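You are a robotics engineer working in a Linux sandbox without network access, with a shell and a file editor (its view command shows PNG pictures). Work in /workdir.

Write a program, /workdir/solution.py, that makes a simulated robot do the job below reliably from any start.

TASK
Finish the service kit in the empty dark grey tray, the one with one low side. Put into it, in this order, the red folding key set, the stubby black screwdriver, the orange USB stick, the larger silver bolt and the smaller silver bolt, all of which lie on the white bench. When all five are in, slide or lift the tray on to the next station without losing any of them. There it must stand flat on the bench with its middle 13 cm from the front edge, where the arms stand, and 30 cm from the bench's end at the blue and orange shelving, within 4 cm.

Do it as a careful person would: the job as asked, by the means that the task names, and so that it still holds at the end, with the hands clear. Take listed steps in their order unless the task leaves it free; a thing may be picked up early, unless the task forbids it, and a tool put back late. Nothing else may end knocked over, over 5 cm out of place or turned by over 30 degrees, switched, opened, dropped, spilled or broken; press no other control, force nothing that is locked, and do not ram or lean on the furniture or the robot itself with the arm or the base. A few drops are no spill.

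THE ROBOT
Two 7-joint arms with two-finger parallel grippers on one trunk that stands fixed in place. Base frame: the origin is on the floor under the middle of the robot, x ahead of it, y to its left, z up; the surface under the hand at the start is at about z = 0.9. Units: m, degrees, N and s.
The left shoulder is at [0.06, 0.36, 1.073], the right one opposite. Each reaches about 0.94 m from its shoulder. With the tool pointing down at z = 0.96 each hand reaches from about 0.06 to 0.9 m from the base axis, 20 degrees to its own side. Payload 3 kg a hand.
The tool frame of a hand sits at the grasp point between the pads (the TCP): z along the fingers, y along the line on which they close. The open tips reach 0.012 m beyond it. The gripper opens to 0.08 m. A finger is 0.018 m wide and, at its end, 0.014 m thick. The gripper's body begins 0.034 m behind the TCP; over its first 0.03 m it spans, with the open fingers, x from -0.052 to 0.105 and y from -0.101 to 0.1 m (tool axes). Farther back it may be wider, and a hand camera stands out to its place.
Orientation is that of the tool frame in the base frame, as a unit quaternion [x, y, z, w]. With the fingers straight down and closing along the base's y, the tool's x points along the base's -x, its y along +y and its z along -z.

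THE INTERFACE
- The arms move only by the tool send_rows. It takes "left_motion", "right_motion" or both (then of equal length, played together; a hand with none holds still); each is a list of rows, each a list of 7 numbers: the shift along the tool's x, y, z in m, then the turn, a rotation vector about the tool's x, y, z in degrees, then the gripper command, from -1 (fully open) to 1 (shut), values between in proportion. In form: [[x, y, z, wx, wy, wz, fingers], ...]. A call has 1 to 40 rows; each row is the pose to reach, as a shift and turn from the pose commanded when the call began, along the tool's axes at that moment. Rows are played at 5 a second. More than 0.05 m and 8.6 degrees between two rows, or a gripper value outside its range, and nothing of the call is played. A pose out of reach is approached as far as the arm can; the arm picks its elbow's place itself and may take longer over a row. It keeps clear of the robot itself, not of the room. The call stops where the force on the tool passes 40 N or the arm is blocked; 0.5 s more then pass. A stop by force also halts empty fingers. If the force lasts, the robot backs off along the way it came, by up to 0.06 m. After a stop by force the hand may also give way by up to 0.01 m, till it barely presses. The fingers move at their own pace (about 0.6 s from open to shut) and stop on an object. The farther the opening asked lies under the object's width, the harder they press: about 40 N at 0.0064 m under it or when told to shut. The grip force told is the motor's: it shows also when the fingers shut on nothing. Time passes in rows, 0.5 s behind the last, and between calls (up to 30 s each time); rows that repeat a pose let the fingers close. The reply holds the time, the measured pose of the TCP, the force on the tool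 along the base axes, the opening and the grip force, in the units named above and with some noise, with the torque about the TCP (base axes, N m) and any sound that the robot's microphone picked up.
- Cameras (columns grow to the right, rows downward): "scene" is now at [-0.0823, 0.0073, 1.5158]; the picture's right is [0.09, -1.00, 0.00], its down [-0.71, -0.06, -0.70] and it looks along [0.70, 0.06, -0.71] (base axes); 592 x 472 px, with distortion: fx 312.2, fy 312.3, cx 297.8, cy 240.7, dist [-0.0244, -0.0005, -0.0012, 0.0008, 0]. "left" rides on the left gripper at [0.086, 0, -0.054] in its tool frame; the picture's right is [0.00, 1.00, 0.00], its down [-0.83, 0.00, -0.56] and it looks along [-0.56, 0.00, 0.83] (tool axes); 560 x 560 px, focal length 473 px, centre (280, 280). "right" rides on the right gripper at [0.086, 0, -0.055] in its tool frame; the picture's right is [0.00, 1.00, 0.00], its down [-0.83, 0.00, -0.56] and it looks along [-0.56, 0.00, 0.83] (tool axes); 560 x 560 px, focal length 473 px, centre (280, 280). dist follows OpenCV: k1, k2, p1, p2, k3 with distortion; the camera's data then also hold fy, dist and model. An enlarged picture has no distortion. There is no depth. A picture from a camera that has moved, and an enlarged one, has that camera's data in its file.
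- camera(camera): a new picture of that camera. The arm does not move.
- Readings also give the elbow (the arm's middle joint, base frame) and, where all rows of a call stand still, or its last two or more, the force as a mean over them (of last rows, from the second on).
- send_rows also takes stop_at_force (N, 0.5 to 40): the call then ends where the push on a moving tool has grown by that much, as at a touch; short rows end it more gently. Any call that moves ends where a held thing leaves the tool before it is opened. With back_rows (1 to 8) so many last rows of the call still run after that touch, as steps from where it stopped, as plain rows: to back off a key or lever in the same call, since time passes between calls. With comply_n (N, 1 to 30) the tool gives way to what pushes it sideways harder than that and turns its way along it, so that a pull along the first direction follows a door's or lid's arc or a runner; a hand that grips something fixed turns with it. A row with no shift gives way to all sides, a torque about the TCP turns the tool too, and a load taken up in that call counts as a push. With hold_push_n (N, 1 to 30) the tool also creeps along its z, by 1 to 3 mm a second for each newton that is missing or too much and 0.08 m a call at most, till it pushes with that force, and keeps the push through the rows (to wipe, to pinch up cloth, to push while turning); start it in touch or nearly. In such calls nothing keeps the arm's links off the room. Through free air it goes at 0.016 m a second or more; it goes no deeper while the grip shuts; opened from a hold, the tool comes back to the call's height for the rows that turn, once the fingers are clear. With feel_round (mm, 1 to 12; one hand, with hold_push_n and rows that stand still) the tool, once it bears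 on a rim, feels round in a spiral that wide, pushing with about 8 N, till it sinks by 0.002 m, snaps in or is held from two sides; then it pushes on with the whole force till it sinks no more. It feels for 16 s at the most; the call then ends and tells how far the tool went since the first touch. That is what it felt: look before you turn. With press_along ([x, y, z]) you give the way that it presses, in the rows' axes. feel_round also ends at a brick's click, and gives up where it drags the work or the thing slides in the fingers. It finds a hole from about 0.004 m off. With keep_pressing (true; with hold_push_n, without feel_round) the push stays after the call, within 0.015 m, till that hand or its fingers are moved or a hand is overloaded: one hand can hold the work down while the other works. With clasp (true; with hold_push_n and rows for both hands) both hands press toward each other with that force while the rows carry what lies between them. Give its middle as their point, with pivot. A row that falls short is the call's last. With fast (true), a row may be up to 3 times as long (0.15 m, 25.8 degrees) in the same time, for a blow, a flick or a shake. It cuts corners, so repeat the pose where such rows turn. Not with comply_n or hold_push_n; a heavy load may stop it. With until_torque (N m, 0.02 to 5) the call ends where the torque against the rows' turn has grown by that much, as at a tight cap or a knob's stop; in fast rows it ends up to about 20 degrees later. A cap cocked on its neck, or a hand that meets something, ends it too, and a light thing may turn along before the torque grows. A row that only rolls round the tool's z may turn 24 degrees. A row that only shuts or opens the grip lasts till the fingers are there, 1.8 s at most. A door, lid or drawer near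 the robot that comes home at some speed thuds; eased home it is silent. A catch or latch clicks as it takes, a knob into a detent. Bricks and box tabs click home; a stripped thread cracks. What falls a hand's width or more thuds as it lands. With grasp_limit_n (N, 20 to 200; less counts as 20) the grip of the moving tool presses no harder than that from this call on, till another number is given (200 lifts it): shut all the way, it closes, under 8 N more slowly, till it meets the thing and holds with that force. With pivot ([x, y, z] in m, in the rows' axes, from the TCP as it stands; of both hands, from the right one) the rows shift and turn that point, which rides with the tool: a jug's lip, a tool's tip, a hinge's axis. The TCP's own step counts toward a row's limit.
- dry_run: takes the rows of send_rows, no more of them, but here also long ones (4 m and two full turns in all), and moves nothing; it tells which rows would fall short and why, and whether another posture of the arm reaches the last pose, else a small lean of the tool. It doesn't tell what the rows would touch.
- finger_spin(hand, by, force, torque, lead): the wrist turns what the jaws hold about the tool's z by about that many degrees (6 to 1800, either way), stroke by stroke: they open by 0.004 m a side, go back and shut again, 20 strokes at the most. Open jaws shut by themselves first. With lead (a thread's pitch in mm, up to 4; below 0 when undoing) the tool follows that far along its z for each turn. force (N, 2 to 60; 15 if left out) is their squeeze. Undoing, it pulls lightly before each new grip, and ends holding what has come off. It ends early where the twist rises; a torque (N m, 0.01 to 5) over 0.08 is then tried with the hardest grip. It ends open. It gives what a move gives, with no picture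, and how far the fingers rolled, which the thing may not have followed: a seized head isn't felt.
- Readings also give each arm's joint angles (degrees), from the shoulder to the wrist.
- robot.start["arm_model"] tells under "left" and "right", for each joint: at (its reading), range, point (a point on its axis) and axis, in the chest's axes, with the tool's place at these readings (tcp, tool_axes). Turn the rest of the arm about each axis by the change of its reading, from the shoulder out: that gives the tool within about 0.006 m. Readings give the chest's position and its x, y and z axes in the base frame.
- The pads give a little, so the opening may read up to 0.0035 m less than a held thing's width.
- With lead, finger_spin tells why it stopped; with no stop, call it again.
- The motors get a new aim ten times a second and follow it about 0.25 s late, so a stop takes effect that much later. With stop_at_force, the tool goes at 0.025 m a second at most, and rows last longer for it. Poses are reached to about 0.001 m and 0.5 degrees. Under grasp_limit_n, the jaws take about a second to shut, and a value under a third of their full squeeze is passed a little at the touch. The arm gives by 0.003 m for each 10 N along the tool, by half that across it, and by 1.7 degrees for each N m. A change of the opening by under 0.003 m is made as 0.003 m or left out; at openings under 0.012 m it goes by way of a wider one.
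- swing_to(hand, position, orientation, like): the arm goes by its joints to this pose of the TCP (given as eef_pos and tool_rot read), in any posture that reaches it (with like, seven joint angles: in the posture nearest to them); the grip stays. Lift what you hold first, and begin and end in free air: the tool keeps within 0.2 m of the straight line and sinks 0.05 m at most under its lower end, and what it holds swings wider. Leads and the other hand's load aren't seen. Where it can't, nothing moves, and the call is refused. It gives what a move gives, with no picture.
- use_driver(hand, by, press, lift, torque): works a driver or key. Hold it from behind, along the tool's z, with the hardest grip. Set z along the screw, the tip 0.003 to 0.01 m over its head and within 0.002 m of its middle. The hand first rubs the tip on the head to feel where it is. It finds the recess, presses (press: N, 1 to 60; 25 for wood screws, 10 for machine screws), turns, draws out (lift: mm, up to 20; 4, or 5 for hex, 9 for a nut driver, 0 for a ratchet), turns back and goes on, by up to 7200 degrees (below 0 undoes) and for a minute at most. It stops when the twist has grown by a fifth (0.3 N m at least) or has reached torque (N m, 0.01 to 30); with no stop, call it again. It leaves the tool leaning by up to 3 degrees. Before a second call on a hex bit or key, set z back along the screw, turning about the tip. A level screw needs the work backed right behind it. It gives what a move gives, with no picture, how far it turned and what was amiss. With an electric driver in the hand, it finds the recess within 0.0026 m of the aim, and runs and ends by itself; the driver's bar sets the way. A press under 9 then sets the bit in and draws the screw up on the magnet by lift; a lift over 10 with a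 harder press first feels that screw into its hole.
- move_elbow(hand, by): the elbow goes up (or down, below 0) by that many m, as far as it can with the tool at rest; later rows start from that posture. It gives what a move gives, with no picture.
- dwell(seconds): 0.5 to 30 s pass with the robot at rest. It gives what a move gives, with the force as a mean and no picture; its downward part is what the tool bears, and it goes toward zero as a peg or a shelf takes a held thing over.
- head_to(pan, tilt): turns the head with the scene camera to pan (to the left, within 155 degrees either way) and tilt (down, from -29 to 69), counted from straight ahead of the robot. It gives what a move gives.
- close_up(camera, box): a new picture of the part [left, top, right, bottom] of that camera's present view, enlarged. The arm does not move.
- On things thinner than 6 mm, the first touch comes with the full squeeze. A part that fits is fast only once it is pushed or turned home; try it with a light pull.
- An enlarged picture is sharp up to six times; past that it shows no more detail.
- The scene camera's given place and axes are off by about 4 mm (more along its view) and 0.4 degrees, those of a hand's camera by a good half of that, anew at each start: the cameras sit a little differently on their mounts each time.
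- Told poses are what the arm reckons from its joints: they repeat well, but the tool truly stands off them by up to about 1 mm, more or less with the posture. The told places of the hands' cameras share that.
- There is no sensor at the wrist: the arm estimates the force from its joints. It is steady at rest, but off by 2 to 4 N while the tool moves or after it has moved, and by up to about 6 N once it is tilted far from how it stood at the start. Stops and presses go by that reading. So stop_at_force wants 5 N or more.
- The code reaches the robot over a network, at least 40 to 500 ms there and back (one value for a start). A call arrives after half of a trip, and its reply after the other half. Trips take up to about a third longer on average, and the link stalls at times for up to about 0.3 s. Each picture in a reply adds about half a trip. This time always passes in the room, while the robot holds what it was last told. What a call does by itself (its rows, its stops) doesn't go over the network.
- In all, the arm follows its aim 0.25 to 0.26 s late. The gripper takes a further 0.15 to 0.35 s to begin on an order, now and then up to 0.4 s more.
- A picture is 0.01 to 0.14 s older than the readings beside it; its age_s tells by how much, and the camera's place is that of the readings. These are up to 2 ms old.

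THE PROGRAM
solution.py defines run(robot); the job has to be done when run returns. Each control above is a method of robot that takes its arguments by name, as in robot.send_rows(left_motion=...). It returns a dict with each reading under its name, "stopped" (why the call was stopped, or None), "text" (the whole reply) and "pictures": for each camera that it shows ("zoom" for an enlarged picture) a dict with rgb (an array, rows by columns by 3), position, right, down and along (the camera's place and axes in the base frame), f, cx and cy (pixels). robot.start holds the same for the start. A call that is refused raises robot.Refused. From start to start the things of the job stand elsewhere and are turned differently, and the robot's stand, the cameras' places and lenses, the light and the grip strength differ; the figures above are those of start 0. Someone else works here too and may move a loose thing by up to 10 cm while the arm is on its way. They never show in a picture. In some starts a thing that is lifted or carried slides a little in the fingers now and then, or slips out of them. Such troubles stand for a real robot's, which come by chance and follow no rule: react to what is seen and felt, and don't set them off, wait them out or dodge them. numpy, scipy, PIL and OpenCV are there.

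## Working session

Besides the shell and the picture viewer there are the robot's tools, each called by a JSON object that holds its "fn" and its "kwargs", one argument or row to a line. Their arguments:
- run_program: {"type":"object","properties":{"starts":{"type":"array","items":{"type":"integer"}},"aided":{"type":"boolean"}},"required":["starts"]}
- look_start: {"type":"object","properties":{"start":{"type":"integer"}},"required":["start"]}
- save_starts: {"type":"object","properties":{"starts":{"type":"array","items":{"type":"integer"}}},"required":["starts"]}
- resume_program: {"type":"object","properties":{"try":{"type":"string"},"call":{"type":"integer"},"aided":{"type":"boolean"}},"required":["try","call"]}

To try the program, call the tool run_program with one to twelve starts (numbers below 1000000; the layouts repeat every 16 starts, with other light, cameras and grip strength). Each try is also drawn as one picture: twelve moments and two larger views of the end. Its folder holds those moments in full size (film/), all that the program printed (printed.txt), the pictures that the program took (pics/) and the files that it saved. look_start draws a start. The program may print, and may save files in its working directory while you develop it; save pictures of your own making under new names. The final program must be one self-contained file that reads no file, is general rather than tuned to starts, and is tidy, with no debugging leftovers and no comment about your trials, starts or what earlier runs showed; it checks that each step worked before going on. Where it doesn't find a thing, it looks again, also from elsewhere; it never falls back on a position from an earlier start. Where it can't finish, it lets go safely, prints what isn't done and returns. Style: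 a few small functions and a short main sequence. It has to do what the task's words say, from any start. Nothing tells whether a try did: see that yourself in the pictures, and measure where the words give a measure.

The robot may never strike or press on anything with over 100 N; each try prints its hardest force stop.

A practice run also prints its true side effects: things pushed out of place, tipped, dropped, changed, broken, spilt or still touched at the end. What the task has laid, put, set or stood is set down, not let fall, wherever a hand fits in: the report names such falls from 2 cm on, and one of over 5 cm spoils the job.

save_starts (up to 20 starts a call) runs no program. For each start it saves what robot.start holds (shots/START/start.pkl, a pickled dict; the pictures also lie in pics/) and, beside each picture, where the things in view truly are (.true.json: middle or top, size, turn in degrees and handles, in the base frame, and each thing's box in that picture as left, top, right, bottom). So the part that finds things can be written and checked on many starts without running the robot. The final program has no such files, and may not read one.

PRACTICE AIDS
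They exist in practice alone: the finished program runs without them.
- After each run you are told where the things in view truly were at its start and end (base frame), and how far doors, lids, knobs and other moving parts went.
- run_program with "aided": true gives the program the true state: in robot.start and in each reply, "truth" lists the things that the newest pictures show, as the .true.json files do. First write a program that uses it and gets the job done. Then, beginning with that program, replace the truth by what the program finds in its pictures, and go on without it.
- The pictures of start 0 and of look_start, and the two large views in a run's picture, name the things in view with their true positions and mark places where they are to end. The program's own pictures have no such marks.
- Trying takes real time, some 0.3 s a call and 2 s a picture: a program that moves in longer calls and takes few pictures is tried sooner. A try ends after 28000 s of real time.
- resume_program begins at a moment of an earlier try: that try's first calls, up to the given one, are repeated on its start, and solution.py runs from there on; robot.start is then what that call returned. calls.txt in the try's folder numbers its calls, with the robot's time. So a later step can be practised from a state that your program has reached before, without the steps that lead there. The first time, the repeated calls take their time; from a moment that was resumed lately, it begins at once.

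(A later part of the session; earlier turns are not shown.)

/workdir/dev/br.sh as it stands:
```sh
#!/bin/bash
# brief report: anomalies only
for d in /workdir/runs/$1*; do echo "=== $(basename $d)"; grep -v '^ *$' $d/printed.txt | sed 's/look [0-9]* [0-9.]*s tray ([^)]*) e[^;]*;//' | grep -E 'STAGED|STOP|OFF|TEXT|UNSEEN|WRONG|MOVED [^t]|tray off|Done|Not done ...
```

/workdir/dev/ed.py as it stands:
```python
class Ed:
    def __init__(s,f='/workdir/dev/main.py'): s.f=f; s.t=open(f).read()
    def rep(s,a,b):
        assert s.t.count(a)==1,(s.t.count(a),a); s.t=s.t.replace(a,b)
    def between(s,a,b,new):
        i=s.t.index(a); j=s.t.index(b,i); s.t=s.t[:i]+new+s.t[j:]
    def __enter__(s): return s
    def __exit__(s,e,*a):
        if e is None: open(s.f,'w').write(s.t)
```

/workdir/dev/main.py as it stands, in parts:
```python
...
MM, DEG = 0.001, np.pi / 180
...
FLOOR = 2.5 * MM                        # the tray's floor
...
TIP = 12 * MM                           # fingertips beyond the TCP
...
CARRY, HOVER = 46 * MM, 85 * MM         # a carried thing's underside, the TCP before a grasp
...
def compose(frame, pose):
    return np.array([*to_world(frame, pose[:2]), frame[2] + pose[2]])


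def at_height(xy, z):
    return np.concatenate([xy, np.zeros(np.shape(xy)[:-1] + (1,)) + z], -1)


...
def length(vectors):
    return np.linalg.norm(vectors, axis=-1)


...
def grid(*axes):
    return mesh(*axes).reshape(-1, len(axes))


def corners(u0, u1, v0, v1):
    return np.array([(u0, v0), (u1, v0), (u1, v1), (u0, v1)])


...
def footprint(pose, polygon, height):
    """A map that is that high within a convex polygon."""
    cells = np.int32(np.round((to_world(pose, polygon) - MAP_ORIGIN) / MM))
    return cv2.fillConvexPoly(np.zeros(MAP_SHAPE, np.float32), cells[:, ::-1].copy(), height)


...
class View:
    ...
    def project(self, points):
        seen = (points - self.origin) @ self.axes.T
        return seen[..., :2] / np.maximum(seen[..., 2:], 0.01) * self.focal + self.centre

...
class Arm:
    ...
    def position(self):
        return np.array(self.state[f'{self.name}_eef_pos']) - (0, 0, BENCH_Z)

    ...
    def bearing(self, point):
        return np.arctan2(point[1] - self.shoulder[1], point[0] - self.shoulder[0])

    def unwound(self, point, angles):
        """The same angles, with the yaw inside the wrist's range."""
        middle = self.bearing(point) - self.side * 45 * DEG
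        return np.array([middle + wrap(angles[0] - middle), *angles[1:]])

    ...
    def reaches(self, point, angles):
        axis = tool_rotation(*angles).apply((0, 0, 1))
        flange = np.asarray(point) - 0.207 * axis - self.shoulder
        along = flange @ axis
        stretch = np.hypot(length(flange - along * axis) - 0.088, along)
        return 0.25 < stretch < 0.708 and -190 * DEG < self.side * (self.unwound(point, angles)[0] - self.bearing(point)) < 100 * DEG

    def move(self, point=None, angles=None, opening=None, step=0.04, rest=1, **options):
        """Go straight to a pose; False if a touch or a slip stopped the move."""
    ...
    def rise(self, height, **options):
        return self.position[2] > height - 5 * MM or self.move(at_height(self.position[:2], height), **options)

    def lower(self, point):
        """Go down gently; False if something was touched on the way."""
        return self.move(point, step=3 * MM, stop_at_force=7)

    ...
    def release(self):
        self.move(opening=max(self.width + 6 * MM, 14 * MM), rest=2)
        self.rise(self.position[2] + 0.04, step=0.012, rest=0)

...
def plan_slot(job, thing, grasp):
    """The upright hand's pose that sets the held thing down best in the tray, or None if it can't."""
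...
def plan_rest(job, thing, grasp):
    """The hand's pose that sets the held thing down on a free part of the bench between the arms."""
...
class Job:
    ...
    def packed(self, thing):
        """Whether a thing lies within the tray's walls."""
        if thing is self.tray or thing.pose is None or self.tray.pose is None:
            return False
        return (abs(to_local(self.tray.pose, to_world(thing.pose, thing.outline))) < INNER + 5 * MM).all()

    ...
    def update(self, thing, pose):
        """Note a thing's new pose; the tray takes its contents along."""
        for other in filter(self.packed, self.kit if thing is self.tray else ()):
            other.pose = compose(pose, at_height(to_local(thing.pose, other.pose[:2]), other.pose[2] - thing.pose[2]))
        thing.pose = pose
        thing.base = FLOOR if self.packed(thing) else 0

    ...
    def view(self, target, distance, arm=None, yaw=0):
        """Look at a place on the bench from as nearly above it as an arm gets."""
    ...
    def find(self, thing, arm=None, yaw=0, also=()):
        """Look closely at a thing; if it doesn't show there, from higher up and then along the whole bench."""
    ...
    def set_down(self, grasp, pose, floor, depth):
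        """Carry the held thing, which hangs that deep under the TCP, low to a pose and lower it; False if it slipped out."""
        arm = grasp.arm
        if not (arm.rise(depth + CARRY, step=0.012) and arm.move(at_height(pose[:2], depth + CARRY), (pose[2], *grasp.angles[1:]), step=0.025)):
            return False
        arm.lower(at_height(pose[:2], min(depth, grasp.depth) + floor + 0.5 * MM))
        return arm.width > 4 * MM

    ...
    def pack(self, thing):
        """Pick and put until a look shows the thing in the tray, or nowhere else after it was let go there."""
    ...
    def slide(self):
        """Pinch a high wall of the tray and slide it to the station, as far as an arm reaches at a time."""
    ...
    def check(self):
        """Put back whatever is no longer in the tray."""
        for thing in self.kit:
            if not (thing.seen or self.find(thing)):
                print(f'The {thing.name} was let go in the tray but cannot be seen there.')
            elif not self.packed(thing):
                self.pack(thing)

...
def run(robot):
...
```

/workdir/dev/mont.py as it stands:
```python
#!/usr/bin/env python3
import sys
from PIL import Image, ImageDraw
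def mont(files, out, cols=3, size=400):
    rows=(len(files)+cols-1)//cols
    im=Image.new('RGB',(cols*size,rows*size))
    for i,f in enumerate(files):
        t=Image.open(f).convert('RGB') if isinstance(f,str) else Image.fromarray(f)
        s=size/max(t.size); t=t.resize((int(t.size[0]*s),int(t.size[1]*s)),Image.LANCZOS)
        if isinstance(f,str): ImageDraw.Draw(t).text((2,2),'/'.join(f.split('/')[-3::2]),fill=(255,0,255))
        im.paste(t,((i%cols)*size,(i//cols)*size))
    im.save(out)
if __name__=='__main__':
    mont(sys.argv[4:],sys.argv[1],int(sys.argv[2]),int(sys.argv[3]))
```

{"fn": "run_program", "kwargs": {
  "starts": [512,513,514,516,519,520]
}}

```text
start 512: the program ran to its end; ended at 236 s after 106 calls; force stops 0; side effects: none; picture: runs/015_start512/film.png
truly, at the start (base frame, m): folding key set middle [0.662, -0.235, 0.908], turned -14.0 degrees; catch tray middle [0.489, -0.02, 0.916], turned -10.0 degrees; stubby screwdriver middle [0.517, -0.275, 0.916], turned -158.0 degrees; usb stick middle [0.776, 0.115, 0.904], turned -70.0 degrees; large bolt middle [0.653, -0.122, 0.907], turned -107.0 degrees; small bolt middle [0.561, 0.249, 0.905], turned 98.0 degrees; bench front strip top [0.555, -0.22, 0.9], turned -90.0 degrees; thick folding key middle [0.672, -0.231, 0.912], turned to -0.0 degrees (shut 0.0, open 180.0); middle folding key middle [0.67, -0.238, 0.912], turned to -0.0 degrees (shut 0.0, open 180.0); thin folding key middle [0.668, -0.244, 0.912], turned to -0.0 degrees (shut 0.0, open 180.0); fibreboard offcut middle [0.753, 0.213, 0.903], turned -125.0 degrees; green cube middle [0.8, -0.072, 0.915], turned -100.0 degrees; red cube middle [0.8, -0.025, 0.915], turned -89.0 degrees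; hex key middle [0.82, 0.38, 0.902], turned -110.0 degrees; marker pen middle [0.75, 0.49, 0.909], turned -78.0 degrees; yellow cube middle [0.8, 0.022, 0.915], turned -102.0 degrees
truly, at the end (base frame, m): folding key set middle [0.496, 0.334, 0.91], turned 80.0 degrees; catch tray middle [0.546, 0.33, 0.916], turned -10.0 degrees; stubby screwdriver middle [0.592, 0.323, 0.919], turned -100.0 degrees; usb stick middle [0.544, 0.331, 0.907], turned -98.0 degrees; large bolt middle [0.535, 0.297, 0.909], turned -99.0 degrees; small bolt middle [0.547, 0.366, 0.907], turned 79.0 degrees; bench front strip top [0.555, -0.22, 0.9], turned -90.0 degrees; thin folding key middle [0.505, 0.341, 0.915], turned to -0.0 degrees (shut 0.0, open 180.0); middle folding key middle [0.499, 0.342, 0.915], turned to -0.0 degrees (shut 0.0, open 180.0); thick folding key middle [0.491, 0.344, 0.915], turned to -0.0 degrees (shut 0.0, open 180.0); fibreboard offcut middle [0.753, 0.213, 0.903], turned -125.0 degrees; hex key middle [0.82, 0.38, 0.902], turned -110.0 degrees; marker pen middle [0.75, 0.49, 0.909], turned -78.0 degrees; fibreboard offcut middle [0.873, 0.161, 0.903], turned -70.0 degrees; yellow cube middle [0.8, 0.022, 0.915], turned -102.0 degrees; blue cube middle [0.858, 0.022, 0.915], turned -87.0 degrees
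truly, parts that move: thick folding key turns from 0 (shut) to 180 (open) degrees: -0 at the start, -0 to -0 on the way, -0 at the end; middle folding key turns from 0 (shut) to 180 (open) degrees: -0 at the start, -0 to -0 on the way, -0 at the end; thin folding key turns from 0 (shut) to 180 (open) degrees: -0 at the start, -0 to -0 on the way, -0 at the end
Done: the five things are in the tray, and the tray is at the station.

start 513: the program ran to its end; ended at 319 s after 133 calls; force stops 0; side effects: none; picture: runs/015_start513/film.png
truly, at the start (base frame, m): folding key set middle [0.713, -0.08, 0.908], turned 53.0 degrees; catch tray middle [0.543, 0.032, 0.916], turned 19.0 degrees; stubby screwdriver middle [0.688, -0.32, 0.916], turned -39.0 degrees; usb stick middle [0.826, 0.165, 0.904], turned -70.0 degrees; large bolt middle [0.719, -0.184, 0.907], turned 2.0 degrees; small bolt middle [0.59, 0.299, 0.905], turned 115.0 degrees; bench front strip top [0.605, -0.17, 0.9], turned -90.0 degrees; thick folding key middle [0.713, -0.07, 0.912], turned to -0.0 degrees (shut 0.0, open 180.0); middle folding key middle [0.719, -0.075, 0.912], turned to -0.0 degrees (shut 0.0, open 180.0); thin folding key middle [0.724, -0.078, 0.912], turned to -0.0 degrees (shut 0.0, open 180.0); green cube middle [0.85, -0.022, 0.915], turned -100.0 degrees; fibreboard offcut middle [0.803, 0.263, 0.903], turned -125.0 degrees; red cube middle [0.85, 0.025, 0.915], turned -89.0 degrees; green cube middle [0.908, -0.022, 0.915], turned -85.0 degrees; yellow cube middle [0.85, 0.072, 0.915], turned -102.0 degrees; motor plug middle [0.963, -0.302, 0.96], turned -92.0 degrees
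truly, at the end (base frame, m): folding key set middle [0.549, 0.361, 0.916], turned 109.0 degrees; catch tray middle [0.597, 0.379, 0.916], turned 19.0 degrees; stubby screwdriver middle [0.639, 0.393, 0.919], turned 110.0 degrees; usb stick middle [0.59, 0.376, 0.907], turned -71.0 degrees; large bolt middle [0.583, 0.41, 0.909], turned 109.0 degrees; small bolt middle [0.603, 0.344, 0.907], turned 111.0 degrees; bench front strip top [0.605, -0.17, 0.9], turned -90.0 degrees; thick folding key middle [0.55, 0.371, 0.922], turned to 0.0 degrees (shut 0.0, open 180.0); middle folding key middle [0.55, 0.371, 0.915], turned to 0.0 degrees (shut 0.0, open 180.0); thin folding key middle [0.55, 0.371, 0.909], turned to 0.0 degrees (shut 0.0, open 180.0); fibreboard offcut middle [0.803, 0.263, 0.903], turned -125.0 degrees; marker pen middle [0.8, 0.54, 0.909], turned -78.0 degrees; hex key middle [0.87, 0.43, 0.902], turned -110.0 degrees; fibreboard offcut middle [0.923, 0.211, 0.903], turned -70.0 degrees; yellow cube middle [0.85, 0.072, 0.915], turned -102.0 degrees; blue cube middle [0.908, 0.072, 0.915], turned -87.0 degrees
truly, parts that move: thick folding key turns from 0 (shut) to 180 (open) degrees: -0 at the start, -0 to -0 on the way, 0 at the end; middle folding key turns from 0 (shut) to 180 (open) degrees: -0 at the start, -0 to -0 on the way, 0 at the end; thin folding key turns from 0 (shut) to 180 (open) degrees: -0 at the start, -0 to -0 on the way, 0 at the end
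Done: the five things are in the tray, and the tray is at the station.

start 514: the program ran to its end; ended at 275 s after 133 calls; force stops 0; side effects: none; picture: runs/015_start514/film.png
truly, at the start (base frame, m): folding key set middle [0.658, -0.28, 0.908], turned 104.0 degrees; catch tray middle [0.557, 0.124, 0.916], turned 98.0 degrees; stubby screwdriver middle [0.564, -0.288, 0.916], turned 98.0 degrees; usb stick middle [0.826, 0.115, 0.904], turned -70.0 degrees; large bolt middle [0.581, -0.085, 0.907], turned -31.0 degrees; small bolt middle [0.661, 0.057, 0.905], turned 160.0 degrees; bench front strip top [0.605, -0.22, 0.9], turned -90.0 degrees; thick folding key middle [0.65, -0.273, 0.912], turned to -0.0 degrees (shut 0.0, open 180.0); middle folding key middle [0.657, -0.271, 0.912], turned to -0.0 degrees (shut 0.0, open 180.0); thin folding key middle [0.663, -0.27, 0.912], turned to -0.0 degrees (shut 0.0, open 180.0)
truly, at the end (base frame, m): folding key set middle [0.61, 0.282, 0.91], turned -174.0 degrees; catch tray middle [0.6, 0.333, 0.916], turned 98.0 degrees; stubby screwdriver middle [0.594, 0.38, 0.919], turned -175.0 degrees; usb stick middle [0.6, 0.33, 0.907], turned 8.0 degrees; large bolt middle [0.634, 0.333, 0.909], turned 6.0 degrees; small bolt middle [0.566, 0.325, 0.907], turned -171.0 degrees; bench front strip top [0.605, -0.22, 0.9], turned -90.0 degrees; thin folding key middle [0.6, 0.289, 0.915], turned to -0.0 degrees (shut 0.0, open 180.0); middle folding key middle [0.601, 0.283, 0.915], turned to -0.0 degrees (shut 0.0, open 180.0); thick folding key middle [0.602, 0.275, 0.915], turned to -0.0 degrees (shut 0.0, open 180.0); fibreboard offcut middle [0.803, 0.213, 0.903],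 turned -125.0 degrees; marker pen middle [0.8, 0.49, 0.909], turned -78.0 degrees; hex key middle [0.87, 0.38, 0.902], turned -110.0 degrees; fibreboard offcut middle [0.923, 0.161, 0.903], turned -70.0 degrees; yellow cube middle [0.85, 0.022, 0.915], turned -102.0 degrees; blue cube middle [0.908, 0.022, 0.915], turned -87.0 degrees
truly, parts that move: thick folding key turns from 0 (shut) to 180 (open) degrees: -0 at the start, -0 to -0 on the way, -0 at the end; middle folding key turns from 0 (shut) to 180 (open) degrees: -0 at the start, -0 to -0 on the way, -0 at the end; thin folding key turns from 0 (shut) to 180 (open) degrees: -0 at the start, -0 to -0 on the way, -0 at the end
Done: the five things are in the tray, and the tray is at the station.

start 516: the program ran to its end; ended at 317 s after 157 calls; force stops 0; side effects: none; picture: runs/015_start516/film.png
truly, at the start (base frame, m): folding key set middle [0.552, -0.219, 0.908], turned 70.0 degrees; catch tray middle [0.597, 0.197, 0.916], turned 74.0 degrees; stubby screwdriver middle [0.575, -0.368, 0.916], turned -35.0 degrees; usb stick middle [0.826, 0.115, 0.904], turned -70.0 degrees; large bolt middle [0.702, -0.118, 0.907], turned -105.0 degrees; small bolt middle [0.644, 0.358, 0.905], turned 83.0 degrees; bench front strip top [0.605, -0.22, 0.9], turned -90.0 degrees; thin folding key middle [0.562, -0.214, 0.912], turned to -0.0 degrees (shut 0.0, open 180.0); middle folding key middle [0.556, -0.212, 0.912], turned to -0.0 degrees (shut 0.0, open 180.0); thick folding key middle [0.549, -0.209, 0.912], turned to -0.0 degrees (shut 0.0, open 180.0); green cube middle [0.85, -0.072, 0.915], turned -100.0 degrees; red cube middle [0.85, -0.025, 0.915],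 turned -89.0 degrees; motor plug middle [0.963, -0.352, 0.96], turned -92.0 degrees; green cube middle [0.908, -0.072, 0.915], turned -85.0 degrees; fibreboard offcut middle [0.803, 0.213, 0.903], turned -125.0 degrees; yellow cube middle [0.85, 0.022, 0.915], turned -102.0 degrees
truly, at the end (base frame, m): folding key set middle [0.589, 0.28, 0.91], turned 165.0 degrees; catch tray middle [0.599, 0.33, 0.916], turned 74.0 degrees; stubby screwdriver middle [0.612, 0.372, 0.919], turned -16.0 degrees; usb stick middle [0.6, 0.324, 0.907], turned 165.0 degrees; large bolt middle [0.631, 0.317, 0.909], turned -15.0 degrees; small bolt middle [0.564, 0.336, 0.907], turned 164.0 degrees; bench front strip top [0.605, -0.22, 0.9], turned -90.0 degrees; thin folding key middle [0.582, 0.289, 0.915], turned to -0.0 degrees (shut 0.0, open 180.0); middle folding key middle [0.581, 0.283, 0.915], turned to -0.0 degrees (shut 0.0, open 180.0); thick folding key middle [0.579, 0.276, 0.915], turned to -0.0 degrees (shut 0.0, open 180.0); fibreboard offcut middle [0.803, 0.213, 0.903], turned -125.0 degrees; hex key middle [0.87, 0.38, 0.902], turned -110.0 degrees; marker pen middle [0.8, 0.49, 0.909], turned -78.0 degrees; fibreboard offcut middle [0.923, 0.161, 0.903], turned -70.0 degrees; yellow cube middle [0.85, 0.022, 0.915], turned -102.0 degrees; blue cube middle [0.908, 0.022, 0.915], turned -87.0 degrees
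truly, parts that move: thin folding key turns from 0 (shut) to 180 (open) degrees: -0 at the start, -0 to -0 on the way, -0 at the end; middle folding key turns from 0 (shut) to 180 (open) degrees: -0 at the start, -0 to -0 on the way, -0 at the end; thick folding key turns from 0 (shut) to 180 (open) degrees: -0 at the start, -0 to -0 on the way, -0 at the end; top pedestal drawer slides from 0 (shut) to 455 (open) mm: 0 at the start, 0 to 0 on the way, 0 at the end
Done: the five things are in the tray, and the tray is at the station.

start 519: the program ran to its end; ended at 242 s after 118 calls; force stops 0; side effects: none; picture: runs/015_start519/film.png
truly, at the start (base frame, m): folding key set middle [0.63, -0.085, 0.908], turned 174.0 degrees; catch tray middle [0.536, 0.038, 0.916], turned -2.0 degrees; stubby screwdriver middle [0.475, -0.356, 0.916], turned -49.0 degrees; usb stick middle [0.776, 0.165, 0.904], turned -70.0 degrees; large bolt middle [0.654, -0.254, 0.907], turned 136.0 degrees; small bolt middle [0.674, 0.395, 0.905], turned 71.0 degrees; bench front strip top [0.555, -0.17, 0.9], turned -90.0 degrees; thick folding key middle [0.621, -0.09, 0.912], turned to -0.0 degrees (shut 0.0, open 180.0); middle folding key middle [0.621, -0.083, 0.912], turned to -0.0 degrees (shut 0.0, open 180.0); thin folding key middle [0.622, -0.077, 0.912], turned to -0.0 degrees (shut 0.0, open 180.0); fibreboard offcut middle [0.753, 0.263, 0.903], turned -125.0 degrees; green cube middle [0.8, -0.022, 0.915], turned -100.0 degrees
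truly, at the end (base frame, m): folding key set middle [0.501, 0.38, 0.91], turned 89.0 degrees; catch tray middle [0.551, 0.381, 0.916], turned -1.0 degrees; stubby screwdriver middle [0.596, 0.379, 0.919], turned 89.0 degrees; usb stick middle [0.548, 0.38, 0.907], turned -92.0 degrees; large bolt middle [0.55, 0.411, 0.909], turned -89.0 degrees; small bolt middle [0.546, 0.346, 0.907], turned -94.0 degrees; bench front strip top [0.555, -0.17, 0.9], turned -90.0 degrees; thin folding key middle [0.509, 0.388, 0.915], turned to -0.0 degrees (shut 0.0, open 180.0); middle folding key middle [0.503, 0.388, 0.915], turned to -0.0 degrees (shut 0.0, open 180.0); thick folding key middle [0.495, 0.388, 0.915], turned to -0.0 degrees (shut 0.0, open 180.0); fibreboard offcut middle [0.753, 0.263, 0.903], turned -125.0 degrees; hex key middle [0.82, 0.43, 0.902], turned -110.0 degrees; marker pen middle [0.75, 0.54, 0.909], turned -78.0 degrees; fibreboard offcut middle [0.873, 0.211, 0.903], turned -70.0 degrees; yellow cube middle [0.8, 0.072, 0.915], turned -102.0 degrees; blue cube middle [0.858, 0.072, 0.915], turned -87.0 degrees
truly, parts that move: thick folding key turns from 0 (shut) to 180 (open) degrees: -0 at the start, -0 to -0 on the way, -0 at the end; middle folding key turns from 0 (shut) to 180 (open) degrees: -0 at the start, -0 to -0 on the way, -0 at the end; thin folding key turns from 0 (shut) to 180 (open) degrees: -0 at the start, -0 to -0 on the way, -0 at the end
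Done: the five things are in the tray, and the tray is at the station.

start 520: the program ran to its end; ended at 277 s after 124 calls; force stops 0; side effects: none; picture: runs/015_start520/film.png
truly, at the start (base frame, m): folding key set middle [0.617, -0.353, 0.908], turned -21.0 degrees; catch tray middle [0.651, -0.019, 0.916], turned 146.0 degrees; stubby screwdriver middle [0.649, -0.454, 0.916], turned 132.0 degrees; usb stick middle [0.776, 0.115, 0.904], turned -70.0 degrees; large bolt middle [0.654, -0.251, 0.907], turned 123.0 degrees; bench front strip top [0.555, -0.22, 0.9], turned -90.0 degrees; thick folding key middle [0.627, -0.35, 0.912], turned to -0.0 degrees (shut 0.0, open 180.0); middle folding key middle [0.625, -0.357, 0.912], turned to -0.0 degrees (shut 0.0, open 180.0); thin folding key middle [0.623, -0.363, 0.912], turned to -0.0 degrees (shut 0.0, open 180.0); fibreboard offcut middle [0.753, 0.214, 0.903], turned -125.0 degrees; hex key middle [0.82, 0.38, 0.902], turned -110.0 degrees; marker pen middle [0.75, 0.49, 0.909], turned -78.0 degrees; fibreboard offcut middle [0.873, 0.162, 0.903], turned -70.0 degrees; yellow cube middle [0.8, 0.022, 0.915], turned -102.0 degrees; green cube middle [0.8, -0.072, 0.915], turned -100.0 degrees; motor plug middle [0.913, -0.352, 0.96], turned -92.0 degrees
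truly, at the end (base frame, m): folding key set middle [0.59, 0.301, 0.91], turned 56.0 degrees; catch tray middle [0.55, 0.331, 0.916], turned 146.0 degrees; stubby screwdriver middle [0.511, 0.358, 0.919], turned 58.0 degrees; usb stick middle [0.551, 0.331, 0.907], turned -124.0 degrees; large bolt middle [0.535, 0.3, 0.909], turned -123.0 degrees; small bolt middle [0.572, 0.358, 0.907], turned -123.0 degrees; bench front strip top [0.555, -0.22, 0.9], turned -90.0 degrees; middle folding key middle [0.596, 0.307, 0.915], turned to -0.0 degrees (shut 0.0, open 180.0); thick folding key middle [0.59, 0.311, 0.915], turned to -0.0 degrees (shut 0.0, open 180.0); thin folding key middle [0.601, 0.303, 0.915], turned to -0.0 degrees (shut 0.0, open 180.0); fibreboard offcut middle [0.753, 0.214, 0.903], turned -125.0 degrees; hex key middle [0.82, 0.38, 0.902], turned -110.0 degrees; marker pen middle [0.75, 0.49, 0.909], turned -78.0 degrees; fibreboard offcut middle [0.873, 0.162, 0.903], turned -70.0 degrees; yellow cube middle [0.8, 0.022, 0.915], turned -102.0 degrees; blue cube middle [0.858, 0.022, 0.915], turned -87.0 degrees
truly, parts that move: thick folding key turns from 0 (shut) to 180 (open) degrees: -0 at the start, -0 to -0 on the way, -0 at the end; middle folding key turns from 0 (shut) to 180 (open) degrees: -0 at the start, -0 to -0 on the way, -0 at the end; thin folding key turns from 0 (shut) to 180 (open) degrees: -0 at the start, -0 to -0 on the way, -0 at the end; top pedestal drawer slides from 0 (shut) to 455 (open) mm: 0 at the start, 0 to 0 on the way, 0 at the end
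Done: the five things are in the tray, and the tray is at the station.
```

View /workdir/runs/015_start513/film.png

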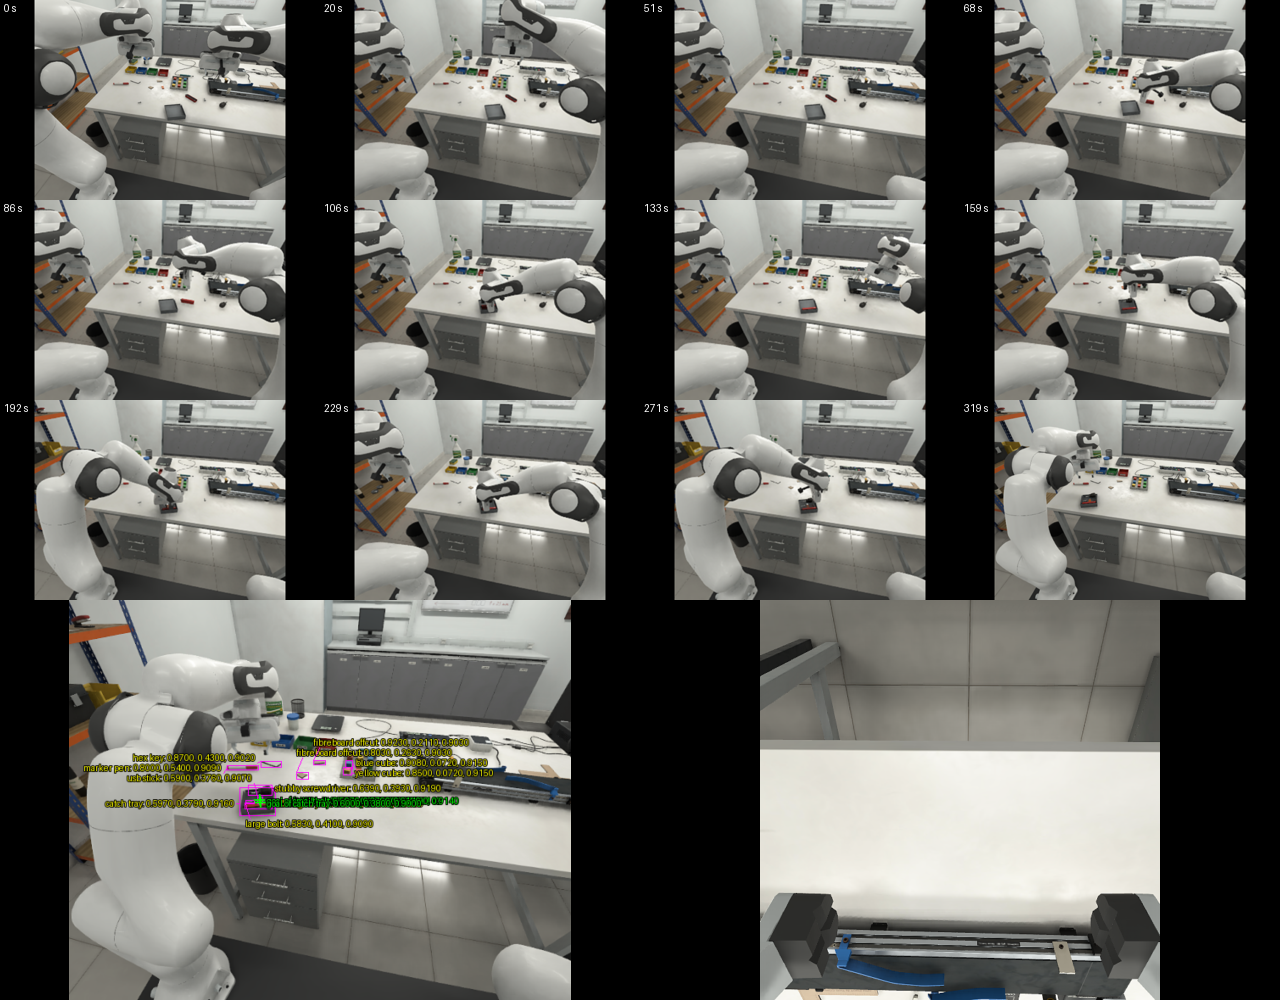

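```bash
cd /workdir; ls runs/015_start513/pics/*.png | xargs -n1 basename | tr '\n' ' '; python3 dev/mont.py /tmp/m.png 4 330 $(ls runs/015_start513/pics/*.png | sed -n '10,17p')
```

```text
000_left.png 000_right.png 000_scene.png 004_left.png 006_left.png 009_left.png 013_right.png 015_right.png 018_right.png 022_left.png 026_right.png 040_right.png 043_right.png 045_right.png 061_right.png 070_right.png 073_right.png 088_right.png 092_left.png 106_left.png 110_right.png 124_right.png 128_left.png 142_left.png 144_left.png 154_left.png 165_left.png 
```

View /tmp/m.png

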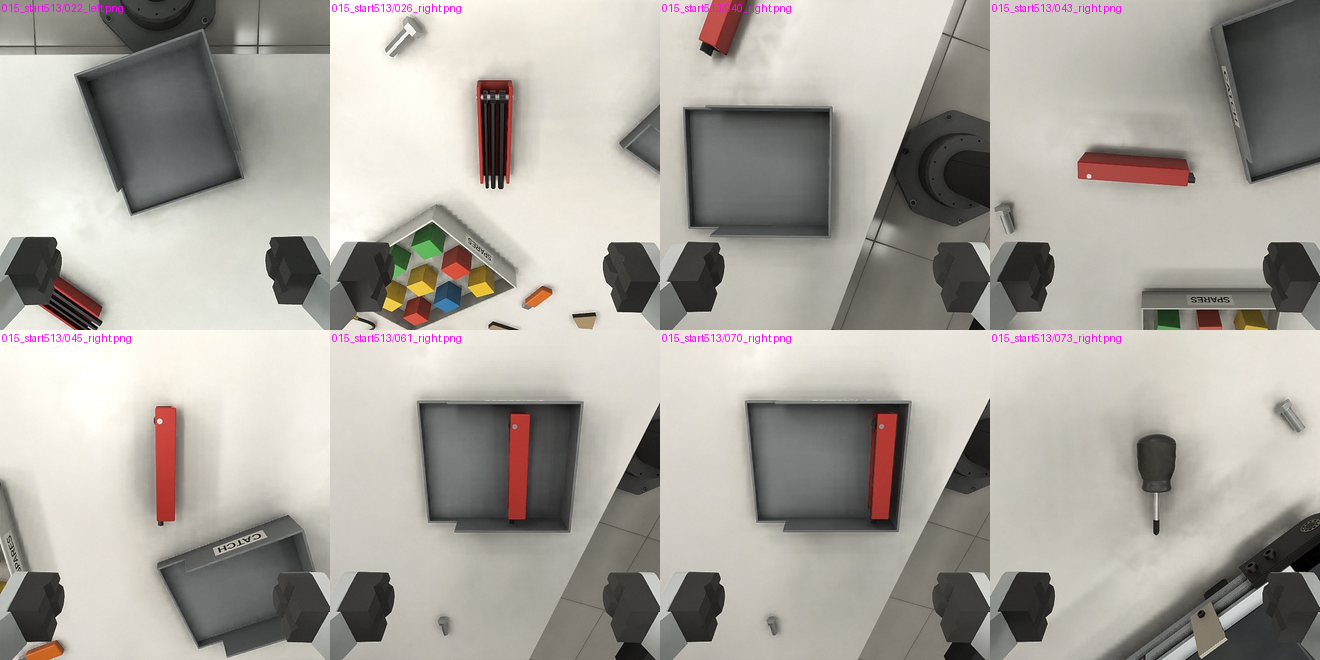

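```bash
cd /workdir/dev; python3 - <<'E'
from ed import Ed
with Ed() as e:
    e.rep('''    steps = grid(*[np.arange(-3, 4) / 2] * 3) * (1, 1, 1 / thing.size)
''','''    if (abs(view.project(at_height(pose[:2], 0)) - view.centre) > view.centre).any():
        return 0, pose
    steps = grid(*[np.arange(-3, 4) / 2] * 3) * (1, 1, 1 / thing.size)
''')
    e.rep('''    def measured_angles(self):''','''    @property
    def holding(self):
        return self.opening == 0 and self.width > 1 * MM

    def measured_angles(self):''')
    e.between("    def set_down(","    def pack(",'''    def set_down(self, grasp, pose, floor, depth):
        """Carry the held thing, which hangs that deep under the TCP, low to a pose and lower it; False if it slipped out."""
        arm = grasp.arm
        if arm.rise(depth + CARRY, step=0.012):
            arm.move(at_height(pose[:2], depth + CARRY), (pose[2], *grasp.angles[1:]), step=0.025)
        if arm.holding:
            arrived = length(arm.position[:2] - pose[:2]) < 5 * MM
            arm.lower(at_height(pose[:2] if arrived else arm.position[:2], min(depth, grasp.depth) + floor + 0.5 * MM))
        return arm.holding

    def put(self, thing, grasp):
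        """Set the held thing down in the tray; if there is no slot, or it meets something high there, on the bench."""
        arm = grasp.arm
        depth, slot = arm.position[2] - thing.base, plan_slot(self, thing, grasp)
        if slot is None or self.set_down(grasp, slot, FLOOR, depth) and arm.position[2] - depth > FLOOR + 18 * MM:
            self.set_down(grasp, plan_rest(self, thing, grasp), 0, depth)
        if not arm.holding:
            print(f'The {thing.name} slipped out of the fingers.')
        self.update(thing, compose(at_height(arm.position[:2], arm.angles[0]), grasp.held))
        arm.release()

''')
    e.between("    def check(self","def run(",'''    def check(self):
        """Put back whatever is no longer in the tray; the names of the things that show nowhere."""
        hidden = []
        for thing in self.kit:
            if not (thing.seen or self.find(thing)):
                hidden.append(thing.name)
            elif not self.packed(thing):
                self.pack(thing)
        return hidden

    def let_go(self):
        for arm in self.arms:
            if arm.holding:
                arm.lower(at_height(arm.position[:2], TIP + 2 * MM))
                arm.release()
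            arm.rise(0.15)


''')
    e.rep('''        job.slide()
        job.check()
        print('Done: the five things are in the tray, and the tray is at the station.')
''','''        job.check()
        job.slide()
        hidden = ', '.join(job.check())
        print('The tray is at the station.', f'Let go in it but not seen there: {hidden}.' if hidden else 'All five things are in it.')
''')
E
sed -n '/    def move(self/,/    def rise/p' main.py; grep -n "holding\|\.width >" main.py; awk '{ if (length($0)>130) print FILENAME": "FNR": "length($0) }' main.py
```

```text
    def move(self, point=None, angles=None, opening=None, step=0.04, rest=1, **options):
        """Go straight to a pose; False if a touch or a slip stopped the move."""
        start, first = self.position, self.measured_angles()
        point = start if point is None else np.asarray(point, float)
        self.angles = self.unwound(point, self.angles if angles is None else angles)
        self.opening = self.opening if opening is None else opening
        count = max(length(point - start) / step, abs(self.angles - first).sum() / (7.5 * DEG))
        shares, grip = np.linspace(0, 1, int(count) + 2)[1:], float(np.clip(1 - self.opening / 0.04, -1, 1))
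        back = self.rotation.inv()
        rows = [[*back.apply(share * (point - start)).tolist(),
                 *(back * tool_rotation(*(first + share * (self.angles - first)))).as_rotvec(degrees=True).tolist(), grip]
                for share in [*shares, *[1] * rest]]
        self.state = self.robot.send_rows(**{f'{self.name}_motion': rows[:40]}, **options)
        if self.state['stopped']:
            return False
        return len(shares) <= 40 or self.move(point, step=step, rest=rest, **options)

    def rise(self, height, **options):
364:    def holding(self):
365:        return self.opening == 0 and self.width > 1 * MM
431:        if self.width > 0.079:
702:        if arm.width > (1 if thing is self.tray else 4) * MM and not self.holds_other_bolt(thing, arm.width):
714:        if arm.holding:
717:        return arm.holding
725:        if not arm.holding:
791:            if arm.holding:
main.py: 195: 137
main.py: 387: 133
main.py: 470: 135
main.py: 540: 137
main.py: 755: 146
main.py: 809: 135
```

```bash
cd /workdir/dev; python3 - <<'E'
from ed import Ed
with Ed() as e:
    e.rep('''        warp = cv2.getPerspectiveTransform(np.float32((points[:, :2] - corner) / cell)[:, ::-1].copy(), np.float32(self.project(points)))
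''','''        cells = np.float32((points[:, :2] - corner) / cell)[:, ::-1].copy()
        warp = cv2.getPerspectiveTransform(cells, np.float32(self.project(points)))
''')
    e.rep('''        return 0.25 < stretch < 0.708 and -190 * DEG < self.side * (self.unwound(point, angles)[0] - self.bearing(point)) < 100 * DEG
''','''        wrist = self.side * (self.unwound(point, angles)[0] - self.bearing(point))
        return 0.25 < stretch < 0.708 and -190 * DEG < wrist < 100 * DEG
''')
    e.rep('''                np.maximum(heights, footprint(thing.pose, corners(u0, u1, v0 * wide, v1 * wide), thing.base + top * high), out=heights)
''','''                layer = footprint(thing.pose, corners(u0, u1, v0 * wide, v1 * wide), thing.base + top * high)
                np.maximum(heights, layer, out=heights)
''')
    e.rep('''        astray = np.hypot(u - thing.spot[0] * MM, abs(v) - thing.spot[1] * MM) + 2 * thing.size * abs(np.sin(turn - thing.spot[2] * DEG))
''','''        astray = np.hypot(u - thing.spot[0] * MM, abs(v) - thing.spot[1] * MM)
        astray += 2 * thing.size * abs(np.sin(turn - thing.spot[2] * DEG))
''')
    e.rep('''        if abs(np.cos(thing.pose[2] - tray.pose[2])) > 0.4 or not -42 * MM < u < 10 * MM or not arm.reaches(at_height(start, depth), (yaw, 0, 0)):
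''','''        across = abs(np.cos(thing.pose[2] - tray.pose[2])) < 0.4
        if not (across and -42 * MM < u < 10 * MM and arm.reaches(at_height(start, depth), (yaw, 0, 0))):
''')
    e.rep('''        print('The tray is at the station.', f'Let go in it but not seen there: {hidden}.' if hidden else 'All five things are in it.')
''','''        contents = f'Let go in it but not seen there: {hidden}.' if hidden else 'All five things are in it.'
        print(f'The tray is at the station. {contents}')
''')
E
python3 -m pyflakes main.py 2>/dev/null; sed -i "s/'STAGED|STOP/'is at the st|STAGED|STOP/" br.sh; cp main.py main_v016.py; cp main.py ../solution.py; cd ..; python3 -c "import solution"; sed -n '/^def run/,$p' solution.py
```

```text
def run(robot):
    job = Job(robot)
    try:
        job.survey()
        job.insist(job.tray)
        for thing in job.kit:
            job.pack(thing)
            if thing is job.kit[0]:
                job.make_room(thing)
        job.check()
        job.slide()
        hidden = ', '.join(job.check())
        contents = f'Let go in it but not seen there: {hidden}.' if hidden else 'All five things are in it.'
        print(f'The tray is at the station. {contents}')
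    except (GiveUp, robot.Refused) as trouble:
        missing = ', '.join(thing.name for thing in job.kit if not job.packed(thing)) or 'nothing'
        print(f'Not done: {trouble}. Not in the tray: {missing}. The tray may not be at the station.')
        job.let_go()
```

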